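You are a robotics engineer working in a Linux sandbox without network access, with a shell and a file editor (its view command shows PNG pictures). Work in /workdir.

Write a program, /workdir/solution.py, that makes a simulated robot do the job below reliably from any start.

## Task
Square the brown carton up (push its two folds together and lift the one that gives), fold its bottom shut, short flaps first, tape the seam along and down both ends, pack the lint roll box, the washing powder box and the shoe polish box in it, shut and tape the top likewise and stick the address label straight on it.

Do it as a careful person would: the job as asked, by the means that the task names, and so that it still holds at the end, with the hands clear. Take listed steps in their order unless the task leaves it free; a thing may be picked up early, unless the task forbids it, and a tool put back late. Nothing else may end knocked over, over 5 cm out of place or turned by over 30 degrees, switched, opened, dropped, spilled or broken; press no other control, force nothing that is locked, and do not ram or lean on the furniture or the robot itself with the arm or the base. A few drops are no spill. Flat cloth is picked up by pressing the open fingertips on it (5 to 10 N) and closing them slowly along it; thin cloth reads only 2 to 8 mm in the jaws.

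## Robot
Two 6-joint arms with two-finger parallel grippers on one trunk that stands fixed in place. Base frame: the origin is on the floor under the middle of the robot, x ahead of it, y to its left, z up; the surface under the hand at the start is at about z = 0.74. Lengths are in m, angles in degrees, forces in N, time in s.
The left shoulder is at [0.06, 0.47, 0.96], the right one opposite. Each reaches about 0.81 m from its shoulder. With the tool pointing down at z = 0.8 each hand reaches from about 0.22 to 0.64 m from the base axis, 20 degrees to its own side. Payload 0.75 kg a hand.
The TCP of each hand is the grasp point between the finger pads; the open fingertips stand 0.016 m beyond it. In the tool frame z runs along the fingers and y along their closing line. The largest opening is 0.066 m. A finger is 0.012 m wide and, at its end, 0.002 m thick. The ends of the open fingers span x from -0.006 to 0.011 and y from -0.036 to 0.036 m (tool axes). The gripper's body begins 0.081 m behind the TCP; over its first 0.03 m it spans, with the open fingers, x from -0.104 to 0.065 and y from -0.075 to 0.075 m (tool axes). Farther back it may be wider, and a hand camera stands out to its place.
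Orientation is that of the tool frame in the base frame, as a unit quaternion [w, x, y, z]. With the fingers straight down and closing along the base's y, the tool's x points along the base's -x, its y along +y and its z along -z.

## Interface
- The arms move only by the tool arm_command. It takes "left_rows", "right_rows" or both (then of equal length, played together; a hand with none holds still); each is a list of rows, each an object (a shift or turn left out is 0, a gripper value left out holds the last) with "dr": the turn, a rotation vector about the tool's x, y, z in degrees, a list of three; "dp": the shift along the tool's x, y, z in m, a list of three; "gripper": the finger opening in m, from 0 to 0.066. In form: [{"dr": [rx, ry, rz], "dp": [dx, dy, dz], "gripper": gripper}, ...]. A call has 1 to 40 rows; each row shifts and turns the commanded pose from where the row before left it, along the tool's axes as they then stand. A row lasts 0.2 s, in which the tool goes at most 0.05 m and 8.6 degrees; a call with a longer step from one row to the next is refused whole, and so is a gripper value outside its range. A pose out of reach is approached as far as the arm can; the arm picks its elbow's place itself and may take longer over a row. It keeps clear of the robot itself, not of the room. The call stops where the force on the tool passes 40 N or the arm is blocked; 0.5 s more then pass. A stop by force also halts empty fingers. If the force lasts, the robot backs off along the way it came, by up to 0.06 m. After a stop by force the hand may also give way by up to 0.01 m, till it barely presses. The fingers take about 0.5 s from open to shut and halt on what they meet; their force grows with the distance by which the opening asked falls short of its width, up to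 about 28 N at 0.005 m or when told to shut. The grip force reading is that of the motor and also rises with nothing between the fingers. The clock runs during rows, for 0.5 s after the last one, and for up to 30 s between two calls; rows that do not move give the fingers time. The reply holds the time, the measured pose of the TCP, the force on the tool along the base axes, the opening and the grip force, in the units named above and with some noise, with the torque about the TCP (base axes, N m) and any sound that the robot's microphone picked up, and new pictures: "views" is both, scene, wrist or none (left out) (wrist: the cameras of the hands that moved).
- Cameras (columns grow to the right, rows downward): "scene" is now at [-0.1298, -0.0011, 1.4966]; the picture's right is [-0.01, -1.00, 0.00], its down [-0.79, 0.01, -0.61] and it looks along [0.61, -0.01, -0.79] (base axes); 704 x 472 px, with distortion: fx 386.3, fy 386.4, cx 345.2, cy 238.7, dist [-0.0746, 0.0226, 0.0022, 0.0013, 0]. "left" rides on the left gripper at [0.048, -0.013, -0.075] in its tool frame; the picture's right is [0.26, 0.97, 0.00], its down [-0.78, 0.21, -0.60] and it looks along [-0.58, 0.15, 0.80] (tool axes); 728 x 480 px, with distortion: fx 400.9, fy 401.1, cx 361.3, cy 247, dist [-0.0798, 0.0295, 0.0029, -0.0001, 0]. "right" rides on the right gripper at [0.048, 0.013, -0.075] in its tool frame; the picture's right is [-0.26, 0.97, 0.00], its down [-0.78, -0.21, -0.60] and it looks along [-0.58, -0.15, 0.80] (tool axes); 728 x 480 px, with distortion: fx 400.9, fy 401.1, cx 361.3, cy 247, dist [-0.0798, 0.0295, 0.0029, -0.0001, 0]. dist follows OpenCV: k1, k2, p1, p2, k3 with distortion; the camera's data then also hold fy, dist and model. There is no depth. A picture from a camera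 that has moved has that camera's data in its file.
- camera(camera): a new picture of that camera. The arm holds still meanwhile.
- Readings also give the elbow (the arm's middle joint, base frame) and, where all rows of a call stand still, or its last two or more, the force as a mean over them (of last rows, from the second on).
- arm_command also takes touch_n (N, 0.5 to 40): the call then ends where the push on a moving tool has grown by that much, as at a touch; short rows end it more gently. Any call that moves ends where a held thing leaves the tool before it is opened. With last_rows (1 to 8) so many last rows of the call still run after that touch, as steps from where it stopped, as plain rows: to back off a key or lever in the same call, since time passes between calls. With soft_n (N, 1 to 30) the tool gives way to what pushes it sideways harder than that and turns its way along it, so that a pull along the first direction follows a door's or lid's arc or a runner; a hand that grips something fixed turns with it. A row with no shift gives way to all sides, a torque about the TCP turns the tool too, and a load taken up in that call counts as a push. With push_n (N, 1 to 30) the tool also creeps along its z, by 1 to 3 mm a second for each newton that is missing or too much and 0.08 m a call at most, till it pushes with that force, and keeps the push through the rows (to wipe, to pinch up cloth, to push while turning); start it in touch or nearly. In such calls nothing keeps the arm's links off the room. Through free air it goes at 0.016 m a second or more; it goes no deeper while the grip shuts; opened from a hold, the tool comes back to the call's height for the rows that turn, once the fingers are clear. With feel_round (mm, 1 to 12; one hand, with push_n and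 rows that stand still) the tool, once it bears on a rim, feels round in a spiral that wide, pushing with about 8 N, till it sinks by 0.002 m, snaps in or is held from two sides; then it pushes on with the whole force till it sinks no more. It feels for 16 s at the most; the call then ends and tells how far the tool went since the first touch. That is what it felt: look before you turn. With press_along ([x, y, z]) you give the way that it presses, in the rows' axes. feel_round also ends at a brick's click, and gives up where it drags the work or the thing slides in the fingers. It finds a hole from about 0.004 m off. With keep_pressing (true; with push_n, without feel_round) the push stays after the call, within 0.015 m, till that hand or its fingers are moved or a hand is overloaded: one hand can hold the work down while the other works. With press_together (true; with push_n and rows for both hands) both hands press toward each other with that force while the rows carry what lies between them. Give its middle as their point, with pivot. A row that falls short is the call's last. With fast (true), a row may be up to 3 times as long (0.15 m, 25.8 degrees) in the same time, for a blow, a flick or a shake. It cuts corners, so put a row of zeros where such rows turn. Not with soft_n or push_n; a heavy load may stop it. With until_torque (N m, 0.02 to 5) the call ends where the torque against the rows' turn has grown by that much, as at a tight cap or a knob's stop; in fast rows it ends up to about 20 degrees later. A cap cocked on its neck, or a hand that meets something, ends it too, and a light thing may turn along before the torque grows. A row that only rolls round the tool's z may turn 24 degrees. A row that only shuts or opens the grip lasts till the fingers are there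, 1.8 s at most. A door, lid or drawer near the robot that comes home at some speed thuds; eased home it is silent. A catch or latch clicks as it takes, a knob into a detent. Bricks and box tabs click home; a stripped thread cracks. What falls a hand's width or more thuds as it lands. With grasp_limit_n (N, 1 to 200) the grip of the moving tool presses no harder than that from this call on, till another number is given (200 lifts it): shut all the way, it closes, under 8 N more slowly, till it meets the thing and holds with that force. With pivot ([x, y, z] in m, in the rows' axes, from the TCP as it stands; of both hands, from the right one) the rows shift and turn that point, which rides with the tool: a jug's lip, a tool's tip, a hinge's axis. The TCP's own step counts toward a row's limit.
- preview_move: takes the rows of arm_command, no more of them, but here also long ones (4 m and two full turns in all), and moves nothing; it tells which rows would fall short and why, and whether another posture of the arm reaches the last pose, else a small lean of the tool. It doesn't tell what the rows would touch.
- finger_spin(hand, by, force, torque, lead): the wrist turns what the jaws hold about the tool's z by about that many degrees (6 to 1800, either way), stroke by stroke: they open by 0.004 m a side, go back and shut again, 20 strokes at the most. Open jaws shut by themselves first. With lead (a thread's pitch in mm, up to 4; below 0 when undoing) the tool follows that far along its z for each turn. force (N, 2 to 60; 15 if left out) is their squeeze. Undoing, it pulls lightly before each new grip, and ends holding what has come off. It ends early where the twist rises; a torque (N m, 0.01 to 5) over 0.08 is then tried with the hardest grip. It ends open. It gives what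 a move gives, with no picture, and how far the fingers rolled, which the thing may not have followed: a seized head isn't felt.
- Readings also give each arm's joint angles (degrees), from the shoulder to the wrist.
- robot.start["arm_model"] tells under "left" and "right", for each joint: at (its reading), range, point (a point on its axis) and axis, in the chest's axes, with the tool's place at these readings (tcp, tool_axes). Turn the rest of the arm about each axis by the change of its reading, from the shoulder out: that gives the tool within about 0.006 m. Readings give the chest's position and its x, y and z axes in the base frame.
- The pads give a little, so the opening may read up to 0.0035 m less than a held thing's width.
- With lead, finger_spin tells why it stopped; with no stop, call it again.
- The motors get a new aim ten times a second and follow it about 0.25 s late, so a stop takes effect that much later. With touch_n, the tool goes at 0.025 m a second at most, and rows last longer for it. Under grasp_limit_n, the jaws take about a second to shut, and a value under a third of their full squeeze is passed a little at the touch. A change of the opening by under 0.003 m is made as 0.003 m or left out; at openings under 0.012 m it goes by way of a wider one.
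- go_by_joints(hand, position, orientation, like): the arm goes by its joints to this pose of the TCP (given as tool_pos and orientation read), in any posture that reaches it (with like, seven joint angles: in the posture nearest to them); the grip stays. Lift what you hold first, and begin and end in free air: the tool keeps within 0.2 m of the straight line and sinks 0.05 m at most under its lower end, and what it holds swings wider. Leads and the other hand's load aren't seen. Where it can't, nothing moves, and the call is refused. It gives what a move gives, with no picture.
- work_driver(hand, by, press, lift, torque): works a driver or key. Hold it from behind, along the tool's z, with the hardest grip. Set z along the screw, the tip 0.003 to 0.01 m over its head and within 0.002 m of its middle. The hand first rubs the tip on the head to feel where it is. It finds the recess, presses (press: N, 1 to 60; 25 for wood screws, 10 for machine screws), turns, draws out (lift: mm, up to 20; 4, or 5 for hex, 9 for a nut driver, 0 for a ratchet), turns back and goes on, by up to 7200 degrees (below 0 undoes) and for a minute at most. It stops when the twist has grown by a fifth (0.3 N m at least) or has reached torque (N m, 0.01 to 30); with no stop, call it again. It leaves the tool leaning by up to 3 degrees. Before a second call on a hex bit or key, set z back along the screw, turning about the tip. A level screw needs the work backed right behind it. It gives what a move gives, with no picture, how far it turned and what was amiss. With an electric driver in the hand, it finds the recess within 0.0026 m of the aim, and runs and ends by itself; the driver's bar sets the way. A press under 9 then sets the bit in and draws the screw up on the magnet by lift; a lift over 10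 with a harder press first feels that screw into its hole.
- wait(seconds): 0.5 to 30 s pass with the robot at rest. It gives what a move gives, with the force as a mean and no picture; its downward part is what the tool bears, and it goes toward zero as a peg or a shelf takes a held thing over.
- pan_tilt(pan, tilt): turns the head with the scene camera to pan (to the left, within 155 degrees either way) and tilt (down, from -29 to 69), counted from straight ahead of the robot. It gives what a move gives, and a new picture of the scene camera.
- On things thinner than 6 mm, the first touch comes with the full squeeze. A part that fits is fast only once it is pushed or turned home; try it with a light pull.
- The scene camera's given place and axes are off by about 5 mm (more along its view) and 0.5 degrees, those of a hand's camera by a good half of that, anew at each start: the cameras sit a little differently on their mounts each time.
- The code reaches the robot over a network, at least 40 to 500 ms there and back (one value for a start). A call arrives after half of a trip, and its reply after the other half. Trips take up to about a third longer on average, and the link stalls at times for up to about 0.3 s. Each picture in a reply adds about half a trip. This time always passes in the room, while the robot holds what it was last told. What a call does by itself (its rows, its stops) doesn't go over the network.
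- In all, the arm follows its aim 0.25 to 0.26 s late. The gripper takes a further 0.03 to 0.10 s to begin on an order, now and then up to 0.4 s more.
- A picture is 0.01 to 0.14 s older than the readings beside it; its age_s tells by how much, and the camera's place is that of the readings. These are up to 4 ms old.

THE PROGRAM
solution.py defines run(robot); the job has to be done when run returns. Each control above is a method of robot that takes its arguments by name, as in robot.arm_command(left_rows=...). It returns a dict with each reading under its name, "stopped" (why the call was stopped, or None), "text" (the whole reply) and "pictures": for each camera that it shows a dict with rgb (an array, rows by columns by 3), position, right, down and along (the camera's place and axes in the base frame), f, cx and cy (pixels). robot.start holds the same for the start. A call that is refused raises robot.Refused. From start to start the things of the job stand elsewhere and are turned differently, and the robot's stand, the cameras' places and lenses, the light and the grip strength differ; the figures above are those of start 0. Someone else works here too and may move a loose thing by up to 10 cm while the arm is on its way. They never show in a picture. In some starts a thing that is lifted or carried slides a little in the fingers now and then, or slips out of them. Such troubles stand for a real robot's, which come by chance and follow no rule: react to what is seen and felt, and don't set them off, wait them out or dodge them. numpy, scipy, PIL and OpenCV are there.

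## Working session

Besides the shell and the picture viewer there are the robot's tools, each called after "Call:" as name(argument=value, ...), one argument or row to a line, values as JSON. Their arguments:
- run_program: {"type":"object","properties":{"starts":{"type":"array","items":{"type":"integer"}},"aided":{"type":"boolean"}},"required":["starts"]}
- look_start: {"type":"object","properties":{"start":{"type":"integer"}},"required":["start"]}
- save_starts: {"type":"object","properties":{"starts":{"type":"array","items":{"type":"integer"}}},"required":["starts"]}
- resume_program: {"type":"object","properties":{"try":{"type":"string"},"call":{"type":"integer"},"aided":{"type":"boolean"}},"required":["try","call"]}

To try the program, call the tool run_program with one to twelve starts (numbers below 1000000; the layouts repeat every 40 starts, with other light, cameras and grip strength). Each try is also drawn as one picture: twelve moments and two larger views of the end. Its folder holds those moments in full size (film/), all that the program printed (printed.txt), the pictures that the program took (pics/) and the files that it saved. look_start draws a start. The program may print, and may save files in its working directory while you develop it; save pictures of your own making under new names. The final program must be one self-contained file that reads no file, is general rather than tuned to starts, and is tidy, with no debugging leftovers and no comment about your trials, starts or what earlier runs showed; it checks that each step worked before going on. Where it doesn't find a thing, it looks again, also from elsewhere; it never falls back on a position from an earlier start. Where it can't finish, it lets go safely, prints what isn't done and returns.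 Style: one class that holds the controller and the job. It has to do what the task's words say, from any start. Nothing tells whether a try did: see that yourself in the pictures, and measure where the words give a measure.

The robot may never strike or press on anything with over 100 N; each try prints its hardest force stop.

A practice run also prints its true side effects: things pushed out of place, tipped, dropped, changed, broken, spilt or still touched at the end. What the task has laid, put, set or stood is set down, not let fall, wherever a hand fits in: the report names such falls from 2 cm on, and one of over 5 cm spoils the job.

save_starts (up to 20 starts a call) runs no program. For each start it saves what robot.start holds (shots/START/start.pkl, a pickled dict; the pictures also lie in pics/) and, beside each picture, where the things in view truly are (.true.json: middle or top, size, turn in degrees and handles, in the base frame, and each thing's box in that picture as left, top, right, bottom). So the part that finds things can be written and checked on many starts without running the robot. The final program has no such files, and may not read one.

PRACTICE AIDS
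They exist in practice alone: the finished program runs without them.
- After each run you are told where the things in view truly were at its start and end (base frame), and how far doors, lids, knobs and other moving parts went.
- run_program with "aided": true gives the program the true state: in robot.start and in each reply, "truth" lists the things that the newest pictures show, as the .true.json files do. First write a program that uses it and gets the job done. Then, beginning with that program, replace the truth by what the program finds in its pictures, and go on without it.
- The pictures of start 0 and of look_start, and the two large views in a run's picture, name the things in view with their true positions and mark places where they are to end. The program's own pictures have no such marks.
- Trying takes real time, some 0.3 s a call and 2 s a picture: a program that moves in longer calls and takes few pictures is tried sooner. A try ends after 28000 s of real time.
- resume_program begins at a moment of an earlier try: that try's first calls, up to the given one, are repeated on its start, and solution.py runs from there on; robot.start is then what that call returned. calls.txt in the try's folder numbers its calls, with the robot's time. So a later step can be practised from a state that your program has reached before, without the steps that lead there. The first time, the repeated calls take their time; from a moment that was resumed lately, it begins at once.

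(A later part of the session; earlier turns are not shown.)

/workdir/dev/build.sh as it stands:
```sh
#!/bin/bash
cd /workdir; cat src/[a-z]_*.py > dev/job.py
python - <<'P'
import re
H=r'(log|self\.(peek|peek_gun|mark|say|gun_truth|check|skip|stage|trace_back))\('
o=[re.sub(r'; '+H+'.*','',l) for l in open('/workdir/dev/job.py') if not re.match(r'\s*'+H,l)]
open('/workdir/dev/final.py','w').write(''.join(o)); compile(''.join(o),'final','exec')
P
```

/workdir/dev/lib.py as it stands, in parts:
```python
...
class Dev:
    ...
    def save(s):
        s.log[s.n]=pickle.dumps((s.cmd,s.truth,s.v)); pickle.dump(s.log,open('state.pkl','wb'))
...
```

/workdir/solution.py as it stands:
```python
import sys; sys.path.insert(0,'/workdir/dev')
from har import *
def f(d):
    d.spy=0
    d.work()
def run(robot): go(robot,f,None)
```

```bash
cd /workdir && cat src/a_head.py
```

```text
"""Erects, packs, tapes and labels a carton with two soft six-joint arms and three cameras."""
import contextlib
import itertools

import cv2
import numpy as np
from scipy import optimize, sparse
import scipy.sparse.linalg
from scipy.spatial.transform import Rotation

X, Y, Z = np.eye(3)
NONE = np.zeros(3)
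HANDS = ("left", "right")
SIDE = {"left": -1, "right": 1}
OTHER = {"left": "right", "right": "left"}
TABLE = 0.742
PLATFORM = np.array([[-0.4, -0.7, 0.833], [0.19, -0.7, 0.833], [0.19, 0.7, 0.833], [-0.4, 0.7, 0.833]])

# The joints: range, stiffness (N m a degree), lag by friction (degrees) and sag under the arm's weight (degrees a N m).
LIMITS = np.array([[-175, 175], [-104, 70], [2, 178], [-175, 175], [-105, 126], [-175, 175]], float)
STIFFNESS = np.array([1.25, 4.6, 4.0, 1.0, 1.6, 0.2])
FRICTION = np.array([0.1, 0.66, 0.4, 0.14, 0.18, 0.15])
SAG = np.array([0.0, 0.13, 0.115, 0.95, 0.45, 1.0])
UPPER_ARM, FOREARM, WRIST = np.array([0.06, 0.0, 0.3]), 0.3, 0.1998
OPEN = 0.066
DOWN = np.diag([-1.0, 1.0, -1.0])
TIP, CAMERA = np.array([0.0025, 0.0, 0.015]), np.array([0.048, 0.0, -0.075])
FOLD_TIP = {"left": np.array([0.0025, -0.002, 0.016]), "right": np.array([0.0025, -0.016, 0.016])}
FOLD_OPENING, CORNER_OPENING = {"left": 0.0, "right": 0.032}, {"left": 0.0, "right": 0.04}
REST = np.array([-10.0, -20.0, 105.0, 0.0, 85.0, 0.0])
SURVEY = np.array([[-7, 30, 63, 29, 110, -61], [58, 24, 70, -51, 63, -114], [79, -45, 154, -102, 31, -116],
                   [78, -18, 119, 153, -79, -157], [42, 35, 37, 11, 71, 128], [-40, -40, 145, 75, 90, 70],
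                   [-29, -28, 150, -129, -88, 126], [40, -10, 105, 0, 85, 10]], float)


class Failed(Exception):
    """A step of the job could not be done."""


class GunDropped(Failed):
    """The tape gun has left the hand."""


def vec(*values):
    return np.array(values, float)


def sin(degrees):
    return np.sin(np.radians(degrees))


def cos(degrees):
    return np.cos(np.radians(degrees))


def unit(v):
    return np.asarray(v, float) / np.linalg.norm(v)


def wrap(degrees, period=360):
    return (degrees + period / 2) % period - period / 2


def heading(degrees):
    return vec(cos(degrees), sin(degrees), 0)


def azimuth(v):
    return np.degrees(np.arctan2(v[1], v[0]))


def turn(axis, degrees):
    """The rotation about a unit axis."""
    k = np.array([[0, -axis[2], axis[1]], [axis[2], 0, -axis[0]], [-axis[1], axis[0], 0]])
    return np.eye(3) + sin(degrees) * k + (1 - cos(degrees)) * k @ k


def to_vector(rotation):
    return Rotation.from_matrix(rotation).as_rotvec(degrees=True)


def from_vector(degrees):
    angle = np.linalg.norm(degrees)
    return turn(degrees / angle, angle) if angle > 1e-9 else np.eye(3)


def frame(z, x=None, y=None):
    """Axes with this z, and x or y as near to the given one as can be."""
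    z = unit(z)
    x = unit(np.cross(y, z) if x is None else x - z * (x @ z))
    return np.c_[x, np.cross(z, x), z]


def sloping(way, pitch):
    """Tool axes that point along a level way and down by the pitch, with the hand's camera beneath."""
    return frame(way * cos(pitch) - Z * sin(pitch), x=-way * sin(pitch) - Z * cos(pitch))


def slanting(way, cone, spin=90):
    """Tool axes that slant across the closing line toward a wall, from above or by the cone angle from the side."""
    return turn(way, cone * np.sign(way[1])) @ sloping(way, 42) @ turn(Z, spin)


def at(point, axes, tool_point=TIP, force=NONE):
    """The waypoint that brings a point of the tool to a place, where it exerts a force."""
    return point - axes @ tool_point, axes, np.r_[force, np.cross(axes @ tool_point, force)]


def shifted(waypoint, shift):
    """The waypoint moved, without its force."""
    return at(waypoint[0] + shift, waypoint[1], NONE)


def loaded(waypoint, force, tool_point=TIP):
    """The waypoint with a further force."""
    return waypoint[0], waypoint[1], waypoint[2] + at(NONE, waypoint[1], tool_point, force)[2]


def between(a, b, share):
    return (a[0] + (b[0] - a[0]) * share, a[1] @ from_vector(to_vector(a[1].T @ b[1]) * share),
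            a[2] + (b[2] - a[2]) * share)


def steps(a, b, step, angle):
    return max(1, int(np.ceil(max(np.linalg.norm(b[0] - a[0]) / step,
                                  np.linalg.norm(to_vector(a[1].T @ b[1])) / angle) - 1e-6)))


def shoulder(hand):
    return vec(0.06, -0.47 * SIDE[hand], 0.96)


def forward(hand, q):
    """The TCP, the tool's axes, the elbow and the wrist at these joint angles."""
    s = SIDE[hand]
    axes = turn(Z, s * q[0]) @ turn(Y, q[1])
    elbow = shoulder(hand) + axes @ UPPER_ARM
    axes = axes @ turn(Y, q[2])
    wrist = elbow + axes[:, 2] * FOREARM
    axes = axes @ turn(Z, s * q[3]) @ turn(Y, q[4]) @ turn(Z, s * q[5])
    return wrist + axes[:, 2] * WRIST, axes, elbow, wrist


def inverse(hand, waypoint, spare=0.008):
    """The joint angles for a pose, with the wrist bent either way; none if it leaves less reach to spare."""
    s, upper = SIDE[hand], np.linalg.norm(UPPER_ARM)
    w = waypoint[0] - waypoint[1][:, 2] * WRIST - shoulder(hand)
    d = np.linalg.norm(w)
    if not 0.1 < d < upper + FOREARM - spare:
        return []
    d = min(d, upper + FOREARM - 0.004)
    slope = np.degrees(np.arctan2(np.hypot(w[0], w[1]), w[2]))
    lift = slope - np.degrees(np.arccos((upper**2 + d * d - FOREARM**2) / (2 * upper * d))
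                              + np.arctan2(UPPER_ARM[0], UPPER_ARM[2]))
    pitch = slope + np.degrees(np.arccos((FOREARM**2 + d * d - upper**2) / (2 * FOREARM * d)))
    m = (turn(Z, azimuth(w)) @ turn(Y, pitch)).T @ waypoint[1]
    bend = np.degrees(np.arccos(np.clip(m[2, 2], -1, 1)))
    return [vec(s * azimuth(w), lift, pitch - lift, s * azimuth(k * m[:, 2]), k * bend,
                s * azimuth((-k * m[2, 0], k * m[2, 1]))) for k in (1, -1)]


def nearest(hand, waypoint, like, spare):
    found = [like + wrap(q - like) for q in inverse(hand, waypoint, spare)]
    return min(found, key=lambda q: np.abs(q - like).sum()) if found else None


def margin(q):
    return min((q - LIMITS[:, 0]).min(), (LIMITS[:, 1] - q).min())


def jacobian(hand, q):
    """The TCP's shift and turn for a turn of each joint (radians)."""
    s = SIDE[hand]
    tcp, axes, elbow, wrist = forward(hand, q)
    base = turn(Z, s * q[0])
    fore = base @ turn(Y, q[1] + q[2])
    turns = np.array([s * Z, base[:, 1], base[:, 1], s * fore[:, 2], (fore @ turn(Z, s * q[3]))[:, 1], s * axes[:, 2]])
    places = np.array([shoulder(hand), shoulder(hand), elbow, wrist, wrist, wrist])
    return np.c_[np.cross(turns, tcp - places), turns].T


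def own_weight(hand, q):
    """The torque with which each joint holds the arm up."""
    tcp, axes, elbow, wrist = forward(hand, q)
    torque = np.zeros(6)
    for weight, centre, joints in ((7.8, (shoulder(hand) + elbow) / 2, 2), (8.8, (elbow + wrist) / 2, 3),
                                   (8.3, wrist + axes @ vec(-0.012, 0, 0.085), 6)):
        torque[:joints] += (jacobian(hand, q).T @ np.r_[weight * Z, np.cross(centre - tcp, weight * Z)])[:joints]
    return torque


def project(view, points):
    """The pixels (column, row) of points; those outside the lens's field land far off the picture."""
    local = (np.asarray(points) - view["place"]) @ view["axes"]
    depth = np.maximum(local[..., 2], 1e-3)
    x, y = np.clip(local[..., 0] / depth, -2, 2), np.clip(local[..., 1] / depth, -2, 2)
    k1, k2, p1, p2, k3 = view["dist"]
    r2 = x * x + y * y
    gain = 1 + r2 * (k1 + r2 * (k2 + r2 * k3))
    return np.stack([view["f"] * (x * gain + 2 * p1 * x * y + p2 * (r2 + 2 * x * x)) + view["cx"],
                     view["fy"] * (y * gain + p1 * (r2 + 2 * y * y) + 2 * p2 * x * y) + view["cy"]], -1)


def undistort(view, pixels):
    """The rays through pixels in the camera's axes, with z = 1."""
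    lens = np.array([[view["f"], 0, view["cx"]], [0, view["fy"], view["cy"]], [0, 0, 1.0]])
    flat = cv2.undistortPoints(np.asarray(pixels, float).reshape(-1, 1, 2), lens, np.asarray(view["dist"], float))
    return np.c_[flat.reshape(-1, 2), np.ones(len(flat))]


def on_level(view, pixels, z):
    rays = undistort(view, pixels) @ view["axes"].T
    return view["place"] + rays * ((z - view["place"][2]) / np.minimum(rays[:, 2], -1e-3))[:, None]


def corrected(shot, error):
    """A picture with its camera's true pose, given six joint offsets and the mount's shift and turn."""
    place, axes = shot["place"], shot["axes"]
    if shot["camera"] in HANDS:
        read, true = forward(shot["camera"], shot["q"]), forward(shot["camera"], shot["q"] + error[:6])
        change = true[1] @ read[1].T
        place, axes = true[0] + change @ (place - read[0]), change @ axes
    return {**shot, "place": place + axes @ error[6:9], "axes": axes @ from_vector(error[9:])}


def feature_tracks(shots):
    """Points seen in three pictures or more, each as a list of (picture, ray in its camera's axes)."""
    sift, found = cv2.SIFT_create(1500, contrastThreshold=0.02), []
    for shot in shots:
        zoom = 2 if shot["camera"] == "scene" else 1
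        grey = cv2.resize(cv2.cvtColor(shot["rgb"], cv2.COLOR_RGB2GRAY), None, fx=zoom, fy=zoom,
                          interpolation=cv2.INTER_CUBIC)
        lit = (cv2.blur(grey, (15, 15)) > 0.35 * np.percentile(grey, 85)).astype(np.uint8)
        keys, marks = sift.detectAndCompute(grey, cv2.erode(lit, np.ones((9, 9), np.uint8)))
        pixels = (np.array([k.pt for k in keys] or [(0, 0)]) + 0.5) / zoom - 0.5
        found.append((marks, undistort(shot, pixels), on_level(shot, pixels, TABLE + 0.03)))
    parent = {}

    def root(node):
        while parent.setdefault(node, node) != node:
            node = parent[node]
        return node

    for i, j in itertools.combinations(range(len(shots)), 2):
        if shots[i]["camera"] == shots[j]["camera"] == "scene" or min(len(found[i][1]), len(found[j][1])) < 12:
            continue
        pairs = np.array([(a.queryIdx, a.trainIdx) for a, b in cv2.BFMatcher().knnMatch(found[i][0], found[j][0], 2)
                          if a.distance < 0.75 * b.distance], int).reshape(-1, 2)
        pairs = pairs[np.linalg.norm(found[i][2][pairs[:, 0]] - found[j][2][pairs[:, 1]], axis=1) < 0.25]
        if len(pairs) >= 12:
            good = cv2.findEssentialMat(found[i][1][pairs[:, 0], :2], found[j][1][pairs[:, 1], :2], np.eye(3),
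                                        cv2.RANSAC, 0.999, 0.003)[1]
            if good is not None and np.count_nonzero(good) >= 10:
                for a, b in pairs[good.ravel() > 0]:
                    parent[root((i, a))] = root((j, b))
    groups = {}
    for node in list(parent):
        groups.setdefault(root(node), []).append(node)
    return [[(i, found[i][1][k]) for i, k in group] for group in groups.values()
            if len({i for i, _ in group}) == len(group) >= 3]


def meeting_point(places, directions):
    across = np.eye(3) - directions[:, :, None] * directions[:, None, :] / (directions**2).sum(1)[:, None, None]
    return np.linalg.solve(across.sum(0) + 1e-9 * np.eye(3), np.einsum("nij,nj->i", across, places))


def adjust_bundle(shots):
    """The errors of the arms and camera mounts that make the pictures agree, and each camera's count of good points."""
    cameras, tracks, points = HANDS + ("scene",), [], []
    for track in feature_tracks(shots):
        point = meeting_point(np.array([shots[i]["place"] for i, _ in track]),
                              np.array([shots[i]["axes"] @ ray for i, ray in track]))
        if 0.2 < point[0] < 1.0 and 0.66 < point[2] < 1.05:
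            tracks.append(track)
            points.append(point)
    if len(tracks) < 50:
        raise Failed("the cameras see too little to be calibrated")
    seen_in = np.array([i for track in tracks for i, _ in track])
    which = np.array([n for n, track in enumerate(tracks) for _ in track])
    rays = np.array([ray[:2] for track in tracks for _, ray in track])
    owner = np.array([cameras.index(shot["camera"]) for shot in shots])
    spread = np.outer((1, 1, 2), (0.6, 0.4, 0.4, 2, 2, 1.5, 0.0025, 0.0025, 0.0035, 0.2, 0.2, 0.2))
    prior = np.r_[(0.7 / spread.ravel())**2, np.full(3 * len(points), 10.0)]
    columns = np.repeat(np.c_[owner[seen_in, None] * 12 + np.arange(12), 36 + which[:, None] * 3 + np.arange(3)], 2, 0)
    errors, points = np.zeros((3, 12)), np.array(points)

    def misfit(error, point):
        views = [corrected(shot, error[k]) for shot, k in zip(shots, owner)]
        local = np.einsum("nji,nj->ni", np.array([v["axes"] for v in views])[seen_in],
                          point[which] - np.array([v["place"] for v in views])[seen_in])
        return (local[:, :2] / local[:, 2:] - rays) * 400

    for tolerance in np.maximum(25 * 0.75**np.arange(20), 0.7):
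        miss = misfit(errors, points)
        weight = 1 / np.sqrt(1 + (miss**2).sum(1, keepdims=True) / tolerance**2)
        slopes = [misfit(errors + 1e-5 * e, points) for e in np.eye(12)]
        slopes += [misfit(errors, points + 1e-5 * e) for e in np.eye(3)]
        slopes = np.stack([(s - miss) * weight / 1e-5 for s in slopes], -1)
        system = sparse.csr_matrix((slopes.ravel(), (np.repeat(np.arange(miss.size), 15), columns.ravel())),
                                   shape=(miss.size, len(prior)))
        change = sparse.linalg.spsolve((system.T @ system + sparse.diags(prior)).tocsc(),
                                       system.T @ (miss * weight).ravel()
                                       + prior * np.r_[errors.ravel(), np.zeros(points.size)])
        errors, points = errors - change[:36].reshape(3, 12), points - change[36:].reshape(-1, 3)
    good = np.linalg.norm(misfit(errors, points), axis=1) < 1.2
    return dict(zip(cameras, errors)), np.bincount(owner[seen_in][good], minlength=3)


def block(centre, yaw, size):
    """An upright box as an obstacle: its middle, axes and half size."""
    return np.array(centre, float), turn(Z, yaw), np.array(size, float) / 2


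def bounds(faces, yaw):
    """The block of that heading which encloses the faces."""
    points = np.concatenate(faces) @ turn(Z, yaw)
    return block(turn(Z, yaw) @ (points.min(0) + points.max(0)) / 2, yaw, np.ptp(points, 0))


def on_table(place, size, offset=(0, 0)):
    """A block on the table; place is x, y and heading, and the offset goes along and across that heading."""
    return block(vec(*place[:2], TABLE + size[2] / 2) + turn(Z, place[2]) @ vec(*offset[:2], 0), place[2], size)


def gap_to(spheres, box):
    """The least distance of spheres (rows of x, y, z, radius) from a box."""
    out = np.abs((spheres[:, :3] - box[0]) @ box[1]) - box[2]
    return (np.linalg.norm(np.maximum(out, 0), axis=1) + np.minimum(out.max(1), 0) - spheres[:, 3]).min()


def footprint(box):
    """Points round the sides of an upright box, as spheres 5 mm over the table."""
    corners = box[0] + np.array([(-1, -1, 0), (1, -1, 0), (1, 1, 0), (-1, 1, 0)]) * box[2] @ box[1].T
    ring = np.linspace(corners, np.roll(corners, -1, 0), 8, endpoint=False).reshape(-1, 3)
    return np.c_[ring[:, :2], np.full((len(ring), 2), (TABLE + 0.005, 0))]


def clearance(things, zones):
    """The least distance over the table between small blocks and larger ones."""
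    points = np.concatenate([footprint(thing) for thing in things])
    return min((gap_to(points, zone) for zone in zones), default=1.0)


def gap_between(a, b):
    return (np.linalg.norm(a[:, None, :3] - b[None, :, :3], axis=2) - a[:, 3:] - b[:, 3]).min()


def hand_spheres(opening):
    """The fingers (first ten rows), rail, cameras and wrist as spheres in the tool's axes."""
    finger = ((0.0025, 0.001, 0.010, 0.005), (0.002, 0.002, -0.004, 0.009), (0, 0.004, -0.02, 0.014),
              (0, 0.006, -0.04, 0.02), (0, 0.008, -0.062, 0.025))
    return np.array([(x, s * (opening / 2 + y), z, r) for x, y, z, r in finger for s in (-1, 1)]
                    + [(x, y, -0.097, 0.017) for x in (-0.012, 0.012) for y in np.linspace(-0.06, 0.06, 5)]
                    + [(0.046, -0.01, -0.094, 0.018), (0.046, 0.01, -0.094, 0.018), (-0.055, 0, -0.12, 0.028),
                       (-0.086, 0, -0.118, 0.028), (0, 0, -0.135, 0.04), (0, 0, -0.17, 0.035), (0, 0, -0.2, 0.04)])


def placed(spheres, pose):
    return np.c_[pose[0] + spheres[:, :3] @ pose[1].T, spheres[:, 3]]


def rod(a, b, radius, count):
    return np.c_[np.linspace(a, b, count), np.full(count, radius)]
```

```bash
cd /workdir && python - <<'E'
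from PIL import Image
import glob
fs=['847_scene','851_left','852_scene','859_scene']
ims=[Image.open(f'runs/184_start99/pics/{f}.png').convert('RGB') for f in fs]
W=728;H=480
m=Image.new('RGB',(2*W,2*H))
for i,im in enumerate(ims): m.paste(im,((i%2)*W,(i//2)*H))
m.save('tmp/m.png')
E
grep -n "label" src/c_things.py src/e_look.py src/b_see.py; cat src/c_things.py; cat src/e_look.py
```

```text
src/c_things.py:26:          "label": (((0.145, 0.12, 0.076), (0.0145, 0)),), "flat": (((*FLAT, 0.011), NONE),),
src/c_things.py:63:def hanging_label(tip, yaw):
src/c_things.py:64:    """The label in the fingertips: p is its slip along and across, its turn and its droop."""
src/c_things.py:78:def label_model(p, height=LABEL_HEIGHT):
src/c_things.py:79:    """The label lying flat: p is its middle and the heading from its free end to its other."""
src/c_things.py:135:MODELS = {"gun": (gun_model(0), "gun", 0.2), "label": (label_model, "white", 0.3), "flat": (flat_model, "card", 0.12),
src/e_look.py:27:    def find_label(self, view):
src/e_look.py:30:            place, quality = fit([view], label_model, guess, (0.015, 0.015, 12), "white")


# The things: sizes in m. The gun's axes are x toward its nose, y to the side that trails, z toward its hub.
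GOODS = {"lint roll box": ("green", vec(0.105, 0.047, 0.047)), "washing powder box": ("blue", vec(0.085, 0.052, 0.04)),
         "shoe polish box": ("red", vec(0.08, 0.045, 0.036))}
LONG, SHORT, WALL, FLAP, FLOOR = 0.1135, 0.0785, 0.051, 0.075, 0.007
NEAR, FAR, RIGHT, LEFT = range(4)
SQUEEZE, LEANS, PACKING_LEANS = 6, (10, 25, -10, 33, 40, -25, 48, 55, -40), (10, 20)
# A fingertip holds on card only end on, or else slanting across its closing line: the tool's pitch and spin for that.
DRAGGING = (85, 0), (85, 90), (85, -90), (80, 0), (48, 90), (48, -90), (53, 90), (53, -90), (40, 90), (40, -90)
# Close to the shoulder, an upright finger digs in as it drags; one that points back doesn't.
TRAILING = (130, 90), (127, -90)
# Places along the open carton, and the tilts with which a hand gets there past the short flaps.
TILTS = (-0.085, -0.02, 0.02, 0.085), (-27, 0, 0, 27)
FLAT, FOLD_SHIFT = vec(0.372, 0.25), 0.073
LABEL, LABEL_HEIGHT = vec(0.114, 0.076), 0.075
ROLL, ROLLER, HANDLE = vec(0.0325, 0.01, 0.001), vec(0.141, -0.051, 0.001), vec(-0.091, -0.017, 0.002)
GRIP, ROLLER_RADIUS, ROLLER_END, ON_TOP, TAIL = vec(-0.066, -0.018, -0.003), 0.0125, 0.0265, 0.0115, -0.052
NOSE, SLIP, DANGLING = 0.15, (-0.012, -0.004), vec(0.47, -0.37, 1.12)
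LIES = {0: (0, 0.029), 180: (0, 0.029), 90: (7, 0.046), -90: (21, 0.051)}
SEAM = ((-0.16, 0.035, 15), (-0.16, TAIL, 18), (-0.126, 0.015, 18), (0, ON_TOP, 4), (0.11, ON_TOP, -45), (0.145, -0.006, -50), (0.145, -0.018, -63))
GUN_SPHERES = np.r_[[(*(ROLL + 0.03 * heading(a)), 0.027) for a in range(0, 360, 45)],
                    rod(ROLLER - 0.018 * Z, ROLLER + 0.018 * Z, 0.014, 3), rod((-0.15, -0.017, 0), (0.11, -0.03, 0), 0.016, 8)]
SHAPES = {"gun": (((0.13, 0.024, 0.044), HANDLE), ((0.106, 0.06, 0.06), ROLL), ((0.06, 0.106, 0.06), ROLL),
                  ((0.085, 0.085, 0.06), ROLL), ((0.08, 0.06, 0.056), (0.115, -0.035))),
          "label": (((0.145, 0.12, 0.076), (0.0145, 0)),), "flat": (((*FLAT, 0.011), NONE),),
          **{name: ((size, NONE),) for name, (_, size) in GOODS.items()}}

# Where both arms reach the carton best: x, y and the heading of its seam, for standing it up, shutting and packing it.
STANDING, PACKING = vec(0.34, -0.08, 95), vec(0.335, 0.0, 90)
SHUTTING = np.linspace((0.39, -0.14, 136), (0.385, -0.08, 141.5), 7)


def blocks(name, place):
    return [on_table(place, size, offset) for size, offset in SHAPES[name]]


def box_model(size):
    def model(p):
        faces = cuboid(vec(p[0], p[1], TABLE + size[2] / 2), turn(Z, p[2]), size / 2)
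        return faces, rims(faces)
    return model


def flat_model(p):
    """The flat carton from above: p is its middle and the heading toward its left fold."""
    along, across, centre = heading(p[2]), heading(p[2] - 90), vec(p[0], p[1], TABLE + 0.011)
    faces = [quad(centre + along * s + across * t, along * length, across * width)
             for s, length in ((0.111, 0.075), (-0.075, 0.111)) for t, width in ((-0.088, 0.037), (0, 0.051), (0.088, 0.037))]
    return faces, rims(faces)


def tube_model(p):
    """The opened carton on its side: p is the middle of its lower wall, its heading and the angle at its left fold."""
    along, across = heading(p[2]), heading(p[2] - 90)
    long, short = along * 0.112, (Z * sin(p[3]) - along * cos(p[3])) * 0.0765
    centre = vec(p[0], p[1], TABLE + 0.003) + short
    faces = [quad(centre + s * out + across * t, side, across * width) for out, side in ((short, long), (long, short))
             for s in (-1, 1) for t, width in ((-0.088, 0.037), (0, 0.051), (0.088, 0.037))]
    return faces, rims(faces)


def hanging_label(tip, yaw):
    """The label in the fingertips: p is its slip along and across, its turn and its droop."""
    def model(p):
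        along, across = heading(yaw + p[2]), heading(yaw + p[2] + 90)
        start, faces = tip + turn(Z, yaw) @ vec(p[0], p[1], 0) - 0.017 * (along - 0.2 * Z), []
        for share in (0.15, 0.75, 1, 1.05):
            half = (along * cos(12 + share * p[3]) - Z * sin(12 + share * p[3])) * LABEL[0] / 8
            faces.append(quad(start + half, half, across * LABEL[1] / 2))
            start = start + 2 * half
        edges = rims(faces)
        middles = edges.mean(1)
        return faces, edges[(np.linalg.norm(middles[:, None] - middles, axis=2) < 1e-6).sum(1) == 1]
    return model


def label_model(p, height=LABEL_HEIGHT):
    """The label lying flat: p is its middle and the heading from its free end to its other."""
    face = quad(vec(p[0], p[1], TABLE + height), heading(p[2]) * LABEL[0] / 2, heading(p[2] + 90) * LABEL[1] / 2)
    return [face], rims([face])


def gun_shape(origin, axes):
    top, bottom = disc(ROLL + 0.0235 * Z, np.eye(3), 0.053), disc(ROLL - 0.0235 * Z, np.eye(3), 0.053)
    handle = cuboid(HANDLE, np.eye(3), (0.063, 0.0105, 0.013))
    tape = [np.array([a - 0.0235 * Z, b - 0.0235 * Z, b + 0.0235 * Z, a + 0.0235 * Z])
            for a, b in ((vec(0.076, 0.04, 0.001), vec(0.124, -0.059, 0.001)),
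                         (vec(0.124, -0.059, 0.001), ROLLER + vec(0.008, -0.012, 0)))]
    faces = [top, bottom] + handle + tape + [np.array([top[i - 1], top[i], bottom[i], bottom[i - 1]]) for i in range(16)]
    edges = np.r_[rims([top, bottom, disc(ROLL + 0.0235 * Z, np.eye(3), 0.037)] + handle),
                  [face[pair] for face in tape for pair in ([0, 1], [2, 3])]]
    return [origin + face @ axes.T for face in faces], origin + edges @ axes.T


def lying_gun(p, lie):
    """The origin and axes of the gun on the table; its lie is its roll from hub up."""
    pitch, height = LIES[lie]
    return vec(p[0], p[1], TABLE + height), turn(Z, p[2]) @ turn(Y, -pitch) @ turn(X, lie)


def gun_model(lie):
    return lambda p: gun_shape(*lying_gun(p, lie))


def gun_in_hand(p):
    """The gun's origin and axes in the tool's: p is its swing, lean and twist in the jaws and its slip along x and z."""
    axes = (turn(Z, p[1]) @ turn(X, p[2]) @ turn(Y, p[0] - 90) @ DOWN @ turn(Z, 180)).T
    return -axes @ (GRIP + vec(p[3], 0, p[4])), axes


def carton_faces(centre, along, across, up, upper, lower):
    """The walls and flaps. Flap angles go by side: ahead along, back along, ahead across, back across."""
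    faces = []
    for k, (out, edge, hinge) in enumerate(((along * LONG, across * SHORT, WALL - 0.003),
                                            (-along * LONG, across * SHORT, WALL - 0.003),
                                            (across * SHORT, along * LONG, WALL), (-across * SHORT, along * LONG, WALL))):
        inward = unit(np.cross(up, edge))
        inward *= -np.sign(inward @ out)
        faces.append(quad(centre + out, edge, up * hinge))
        for way, angle in ((up, upper[k]), (-up, lower[k])):
            flap = (way * cos(angle) + inward * sin(angle)) * (FLAP + 0.003 * sin(angle)**2) / 2
            faces.append(quad(centre + out + way * hinge + flap, edge * (0.96 if k < 2 else 0.995), flap))
    return faces


def carton_model(height, lower):
    """The standing carton: p is its middle, heading, skew and the angles of its upper flaps."""
    def model(p):
        faces = carton_faces(vec(p[0], p[1], height), heading(p[2]), heading(p[2] + 90 + p[3]), Z, p[4:], [lower] * 4)
        return faces, rims(faces)
    return model


MODELS = {"gun": (gun_model(0), "gun", 0.2), "label": (label_model, "white", 0.3), "flat": (flat_model, "card", 0.12),
          **{name: (box_model(size), colour, 0.24) for name, (colour, size) in GOODS.items()}}

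    # Looking

    def look(self, camera="scene", head=(0, 55)):
        view = corrected(self.shoot(camera, head if camera == "scene" else None), self.error[camera])
        view["colour"] = log_colour(view["rgb"]) - self.wood[camera]
        return view

    def screened(self, view):
        """The view with the standing carton noted as hiding what lies behind it."""
        return view if self.carton is None else {**view, "screens": view["screens"] + carton_model(self.height, self.lower)(self.carton)[0]}

    def find_flat(self, view):
        guesses = candidates(view, "card", TABLE + 0.01, FLAT, np.arange(45, 136, 5))
        return best_fit([fit([view], flat_model, guess, (0.02, 0.02, 6), "card") for guess in guesses], 0.12)

    def find_box(self, view, name):
        """A box on the table: its middle and the heading of its long side."""
        (colour, size), fits = GOODS[name], []
        for x, y, _ in candidates(view, colour, TABLE + size[2] / 2, size + 0.01, np.arange(0, 180, 15), 4):
            if self.apart((x, y, 0), "gun"):
                rough = [fit([view], box_model(size), (x, y, yaw), (0.012, 0.012, 14), colour, scales=(1, 0.4, 0.15))
                         for yaw in range(0, 180, 20)]
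                fits.append(fit([view], box_model(size), best_fit(rough, -1), (0.005, 0.005, 8), colour))
        return best_fit(fits, 0.2)

    def find_label(self, view):
        fits = []
        for guess in candidates(view, "white", TABLE + LABEL_HEIGHT, LABEL, np.arange(-60, 61, 10), 6):
            place, quality = fit([view], label_model, guess, (0.015, 0.015, 12), "white")
            feeder = np.array([vec(*place[:2], TABLE + LABEL_HEIGHT) + turn(Z, place[2]) @ vec(x, y, 0)
                               for x in (0, 0.03, 0.06) for y in (-0.048, 0.048)])
            if sample(likeness(view, "dark"), project(view, feeder)).mean() > 0.5:
                fits.append((place, quality))
        return best_fit(fits, 0.3)

    def find_gun(self, view):
        hubs = candidates(view, "red", TABLE + 0.053, (0.064, 0.064), [0], 4)
        rough = [fit([view], gun_model(0), (*(hub - turn(Z, yaw) @ ROLL)[:2], yaw), (0.01, 0.01, 10), "gun", scales=(1, 0.4))
                 for hub in hubs for yaw in range(-45, 61, 15)]
        guess = best_fit(rough, 0.1)
        return None if guess is None else best_fit([fit([view], gun_model(0), guess, (0.005, 0.005, 4), "gun")], 0.2)

    def find_fallen_gun(self):
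        """The place and the lie of the gun, however it has landed."""
        for view in map(self.screened, self.views([self.gun_home, DANGLING], ["right"])):
            fits, handles = [], candidates(view, "red", TABLE + 0.035, (0.126, 0.026), np.arange(0, 180, 10))
            for (x, y, yaw), lie, way in itertools.product(handles, LIES, (0, -180)):
                guess = vec(x, y, yaw + way) - lying_gun((0, 0, yaw + way), lie)[1] @ HANDLE * (1, 1, 0)
                place, quality = fit([view], gun_model(lie), guess, (0.012, 0.012, 8), "gun")
                origin, axes = lying_gun(place, lie)
                roll = disc(origin + axes @ ROLL, axes, 0.035)
                not_wood = np.abs(sample(view["colour"], project(view, roll))[:, :2]).sum(1) > 0.15
                fits.append(((place, lie), quality * np.mean(not_wood & in_sight(view, roll)) - 0.03 * (lie % 180 > 0)))
            log("fallen", *sorted(fits, key=lambda f: -f[1])[:3]); self.say("red tape gun")
            if best_fit(fits, 0.2):
                return best_fit(fits, 0.2)
        raise Failed("the tape gun is lost")

    def apart(self, spot, *names):
        """Whether a spot on the table lies outside the named things."""
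        return clearance([on_table(spot, (0.01, 0.01, 0.01))], self.blocks_of(*names)) > 0.005

    def blocks_of(self, *names):
        return [box for key, box in self.obstacles.items() if key.startswith(names)]

    def note(self, name, place):
        self.things[name] = place
        self.obstacles.update({f"{name} {k}": box for k, box in enumerate(blocks(name, place))})

    def forget(self, name):
        self.obstacles = {key: box for key, box in self.obstacles.items() if not key.startswith(name)}

    def overlooking(self, hand, spot):
        """Postures in which the hand's camera looks down on a spot of the table, the steepest first."""
        for slant, roll in itertools.product((0, 15, 30), range(0, 360, 45)):
            sight = heading(azimuth(spot - shoulder(hand))) * sin(slant) - Z * cos(slant)
            pose = at(vec(*spot[:2], TABLE) - 0.33 * sight, frame(sight, x=heading(roll)) @ turn(Y, 36), CAMERA)
            yield from (q for q in inverse(hand, pose) if self.ease(hand, q[None]) > 0.6)

    def views(self, spots=(), hands=HANDS):
        """Pictures of the table from ever more places, also from over the spots; only the given hands move for them."""
        yield self.look()
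        self.rest(*hands)
        for head in ((0, 55), (20, 48), (-25, 48)):
            yield self.look(head=head)
        stations = [(hand, self.overlooking(hand, spot)) for spot in spots for hand in reversed(hands)]
        for hand, postures in stations + [(hand, [q]) for hand in hands for q in SURVEY[[7, 4, 1]]]:
            q = next((q for q in postures if self.room(hand, [q], OPEN)[0] > 0.03), None)
            if q is not None and len(self.held[hand]) == 0:
                self.travel(hand, q, OPEN)
                view = self.look(hand)
                self.rest(hand)
                yield view

    def locate(self, *names):
        """Finds things on the table afresh."""
        missing = list(names)
        for view in map(self.screened, self.views([self.things[name] for name in names if name in self.things])):
            for name in list(missing):
                place = self.find_box(view, name) if name in GOODS else getattr(self, "find_" + name)(view)
                if place is not None and in_sight(view, np.concatenate(MODELS[name][0](place)[0])).mean() > 0.6:
                    self.note(name, place)
                    missing.remove(name)
            if not missing:
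                return
        raise Failed("not found: " + ", ".join(missing))

    def refine(self, name, *cameras):
        """Measures a thing from close by; false if it is no longer where it was."""
        (model, colour, least), before = MODELS[name], self.things[name]
        views = [self.screened(self.look(camera)) for camera in cameras]
        fits = [fit(views, model, before + 0.012 * shift, (0.012, 0.012, 10), colour) for shift in (NONE, X, -X, Y, -Y)]
        place = best_fit([(place, quality - 2 * np.linalg.norm((place - before)[:2])) for place, quality in fits], least)
        log("refine", name, place, place is not None and place - before, max(quality for _, quality in fits))
        if place is not None:
            self.note(name, place)
        return place is not None
```

View /workdir/tmp/m.png

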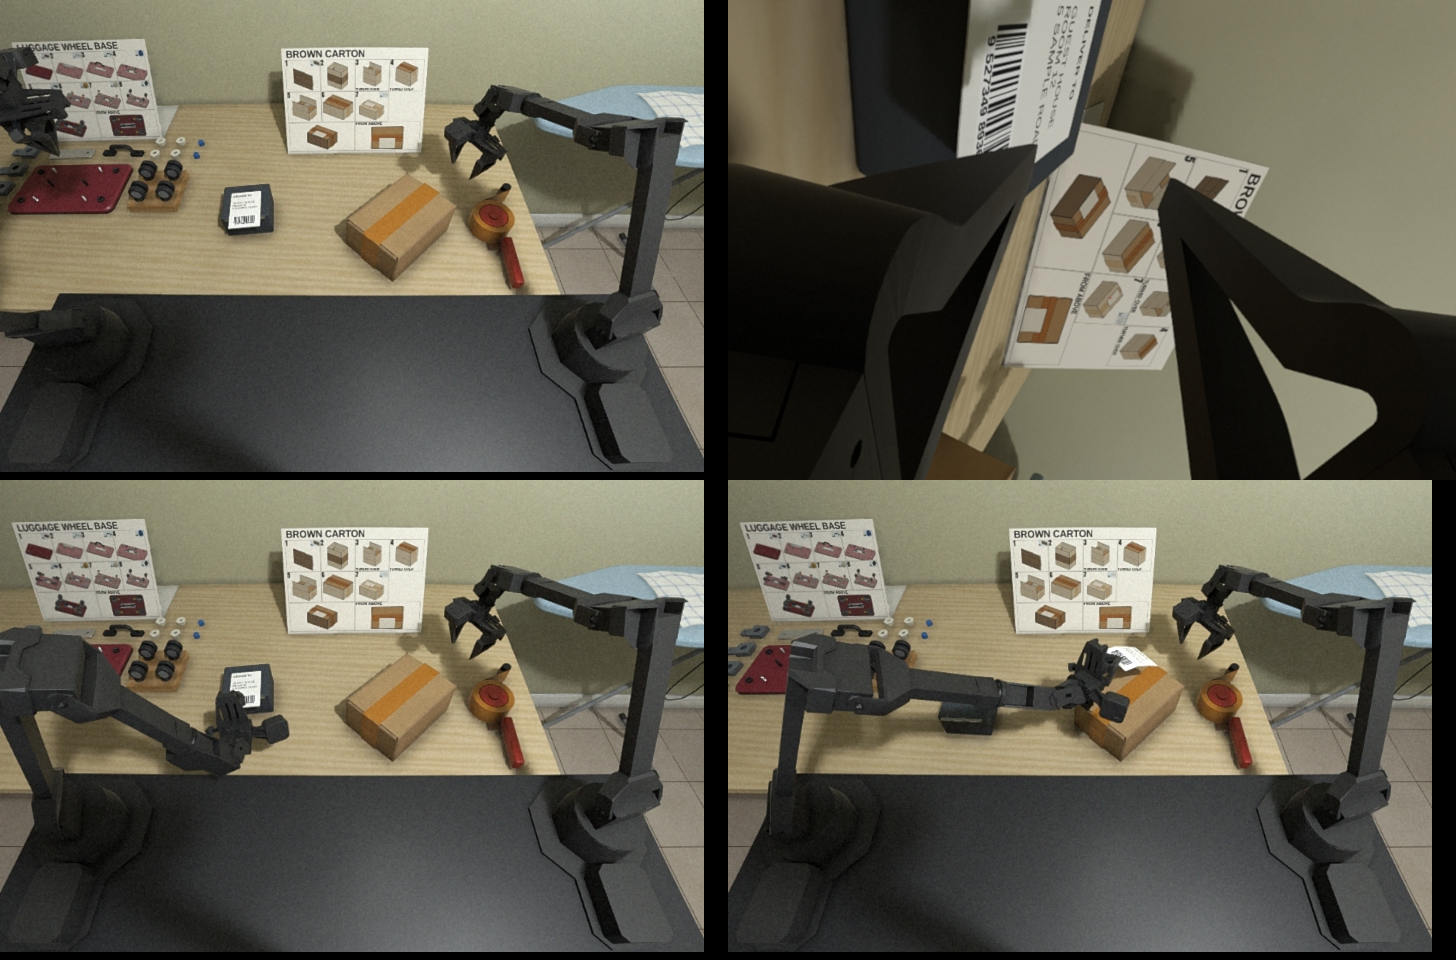

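```bash
cd /workdir && for d in $(ls -d runs/1[678]*); do if grep -q "STAGE9" $d/log.txt 2>/dev/null; then echo "$d $(grep -A4 'STAGE9' $d/log.txt | grep -E 'refine label|pinch' | tr '\n' ' ' | cut -c1-110) $(grep 'label slip' $d/log.txt | cut -c1-50)"; fi; done; grep -n "def pinch" -A16 src/*.py; cat dev/x.sh; cat dev/full.sh
```

```text
runs/162_start50 refine label [ 0.463  0.208 -2.488] [-0.004 -0.001  2.386] 0.6343325167274464 pinch 0.0022  label slip [ 0.008  0.007 -2.547 15.368] 0.6962688
runs/162_start51 refine label [ 0.599  0.279 -4.572] [-0.002 -0.002  0.145] 0.631831086044804 pinch 0.0  label slip [ 0.002  0.007 -1.303 15.751] 0.6887998
runs/162_start54 refine label [ 0.49   0.172 -0.005] [-0.005 -0.001 -0.524] 0.4436972046574891 pinch 0.0002  label slip [ 0.007  0.003 -0.584 14.592] 0.7103547
runs/168_start42 refine label [ 0.352  0.227 19.854] [-0.001  0.001 -0.365] 0.6735814758553117 pinch 0.0008  label slip [-0.    -0.003  4.658 12.975] 0.6974611
runs/168_start45 refine label [ 0.542  0.125 22.624] [-0.     0.001  0.203] 0.6869231987590128 pinch 0.0013  label slip [ 0.     0.002 -1.275 15.717] 0.6981403
runs/168_start49 refine label [ 0.48   0.28  26.255] [-0.005  0.    -0.386] 0.5506628146366956 pinch 0.0016  label slip [ 0.005 -0.006 -0.787 14.33 ] 0.7235105
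runs/168_start53 refine label [ 0.477  0.232 14.554] [-0.003 -0.001  1.962] 0.6533413567595422 pinch 0.0007  label slip [ 0.004  0.005 -2.726 15.556] 0.7159333
runs/168_start72 refine label [  0.428   0.138 -11.328] [-0.002  0.002  1.817] 0.6339200365562189 pinch 0.0  label slip [ 0.001 -0.002 -2.63  15.106] 0.7277767
runs/170_start43 refine label [0.409 0.195 9.604] [-0.004  0.     1.066] 0.6354618284151046 pinch 0.0022  label slip [ 0.008  0.005 -2.423 15.882] 0.6871148
runs/170_start56 refine label [ 0.584  0.133 -2.918] [-0.001  0.002  1.342] 0.6770517034224639 pinch 0.0  label slip [ 0.002  0.001 -1.939 15.189] 0.6944491
runs/170_start61 refine label [0.453 0.167 0.391] [ 0.001 -0.001  0.425] 0.6523577552867287 pinch 0.0004  label slip [ 0.002  0.004 -2.466 16.813] 0.6728945
runs/170_start67 refine label [ 0.5    0.152 23.69 ] [-0.     0.     0.008] 0.6819550178654571 pinch 0.0001  label slip [ 0.003  0.004 -2.148 15.244] 0.7040532
runs/172_start55 refine label [0.5   0.104 3.993] [ 0.    -0.002 -0.329] 0.805373203110849 pinch 0.0001  label slip [ 0.004  0.003 -0.54  15.711] 0.7207733
runs/174_start57 refine label [ 0.408  0.255 -2.929] [-0.005 -0.    -0.118] 0.5574683353472232 pinch 0.0011  label slip [ 0.003  0.003 -2.108 15.01 ] 0.7001362
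runs/174_start58 refine label [ 0.427  0.203 33.676] [-0.006 -0.     0.02 ] 0.4726913359624049 pinch 0.0  label slip [ 0.003 -0.003 -0.161 15.826] 0.7243769
runs/174_start59 refine label [0.426 0.244 7.224] [-0.002 -0.     0.371] 0.4871046662628674 pinch 0.0017  label slip [ 0.001  0.002 -2.657 15.754] 0.7056273
runs/174_start62 refine label [  0.463   0.195 -25.847] [ 0.004 -0.006 -2.765] 0.5174198439491878 pinch 0.0043  label slip [-0.003  0.003 -0.595 15.555] 0.6683454
runs/174_start63 refine label [ 0.477  0.319 24.432] [0.004 0.001 0.373] 0.5282665343069998 pinch 0.0  label slip [ 0.002  0.002 -1.194 16.283] 0.7203835
runs/177_start119 refine label [ 0.441  0.121 29.319] [ 0.001 -0.    -0.698] 0.675541592270023 pinch 0.0001  label slip [ 0.002  0.003 -0.666 16.254] 0.7208784
runs/177_start65 refine label [0.538 0.217 0.045] [-0.005 -0.001  0.774] 0.49052307874962325 pinch 0.0  label slip [ 0.006  0.006 -0.471 15.247] 0.7113906
runs/177_start66 refine label [0.501 0.27  1.119] [-0.002 -0.001  1.003] 0.7245641263551519 pinch 0.0  label slip [ 0.002  0.001 -2.255 15.482] 0.7003979
runs/177_start69 refine label [0.51  0.286 9.734] [-0.002 -0.001  0.716] 0.6253476577105315 pinch 0.0  label slip [ 0.002  0.005 -1.799 15.701] 0.7083293
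runs/177_start70 refine label [ 0.598  0.271 15.315] [0.002 0.001 1.474] 0.6160660489934683 pinch 0.0  label slip [-0.001  0.001 -2.436 15.093] 0.6957526
runs/182_start74 refine label [  0.523   0.244 -11.547] [ 0.001 -0.004 -1.307] 0.5900874716197126 pinch 0.0  label slip [-0.001  0.003 -0.928 16.549] 0.6421522
runs/182_start75 refine label [  0.576   0.318 -28.397] [-0.003  0.005  1.151] 0.6788624232592003 pinch 0.0  label slip [ 0.006  0.002  2.446 16.778] 0.7121378
runs/182_start77 refine label [  0.557   0.35  -18.023] [-0.005  0.002  0.206] 0.6520563394264349 pinch 0.0021  label slip [ 0.005  0.001  3.58  17.118] 0.7455804
runs/182_start78 refine label [ 0.463  0.307 23.274] [-0.002 -0.001  0.338] 0.579760919228254 pinch 0.0005  label slip [ 0.006  0.006 -1.311 15.067] 0.7155593
runs/183_start71 refine label [ 0.523  0.186 26.384] [-0.001 -0.003 -0.39 ] 0.5062314672776762 pinch 0.0004  label slip [ 0.006  0.003 -0.263 14.725] 0.7444424
runs/184_start103 refine label [ 0.479  0.32  24.564] [0.005 0.002 0.694] 0.47769805274388705 pinch 0.0003  label slip [-0.     0.002 -1.603 15.398] 0.7216138
runs/184_start108 refine label [0.453 0.3   1.185] [ 0.    -0.     0.066] 0.4744646372557172 pinch 0.0  label slip [ 0.001  0.005 -0.119 15.952] 0.7136979
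runs/184_start111 refine label [ 0.524  0.186 25.969] [ 0.    -0.003 -0.713] 0.6252953136684691 pinch 0.0002  label slip [ 0.002  0.002 -0.853 14.71 ] 0.7082609
runs/184_start73 refine label [ 0.502  0.327 25.374] [-0.001 -0.001  1.208] 0.6625101849980648 pinch 0.0007  label slip [ 0.002  0.005 -2.328 15.494] 0.7207373
runs/184_start99 refine label [0.434 0.241 5.631] [ 0.006 -0.002 -1.17 ] 0.549390998360132 pinch 0.0047  label slip [-0.001  0.002 -9.389 16.02 ] 0.6895654
src/h_flaps.py:70:    def pinch(self, hand, path, force=200):
src/h_flaps.py-71-        self.go(hand, *path)
src/h_flaps.py-72-        self.settle(hand)
src/h_flaps.py-73-        self.set_grip(hand, 0, force)
src/h_flaps.py-74-        log("pinch", self.width(hand))
src/h_flaps.py-75-
src/h_flaps.py-76-    def carry_carton(self, goal):
src/h_flaps.py-77-        """Carries the open carton to a goal by its short flaps and sets it square; the right hand keeps its hold."""
src/h_flaps.py-78-        def plan():
src/h_flaps.py-79-            return self.each_hand([self.at_short_flaps(*stage) for stage in ((self.carton, 0.06), (self.carton,), (place,), (place, 0.06))])
src/h_flaps.py-80-
src/h_flaps.py-81-        place = vec(*goal, 0 if self.lower else 2)
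src/h_flaps.py-82-        for _ in range(3):
src/h_flaps.py-83-            for hand, path in reversed(self.get_ready(plan, 0.05).items()):
src/h_flaps.py-84-                self.pinch(hand, path[:2])
src/h_flaps.py-85-            stages = self.at_short_flaps(self.carton, 0.006), self.at_short_flaps(place, 0.006), self.at_short_flaps(place)
src/h_flaps.py-86-            if min(map(self.width, HANDS)) > 0.001 and self.together(*stages, step=0.008, angle=3, hold=1):
#!/bin/bash
# x.sh "('RUN',call)" < body : experiment wrapper
cd /workdir; dev/build.sh; { echo "import sys; sys.path.insert(0,'/workdir/dev')"; echo "from har import *"; echo "def f(d):"; sed 's/^/    /'; echo "def run(robot): go(robot,f,$1)"; } > solution.py
#!/bin/bash
cd /workdir; dev/build.sh; cat > solution.py <<P
import sys; sys.path.insert(0,'/workdir/dev')
from har import *
def f(d):
    ${2:-pass}
    d.work()
def run(robot): go(robot,f,${1:-None})
P
```

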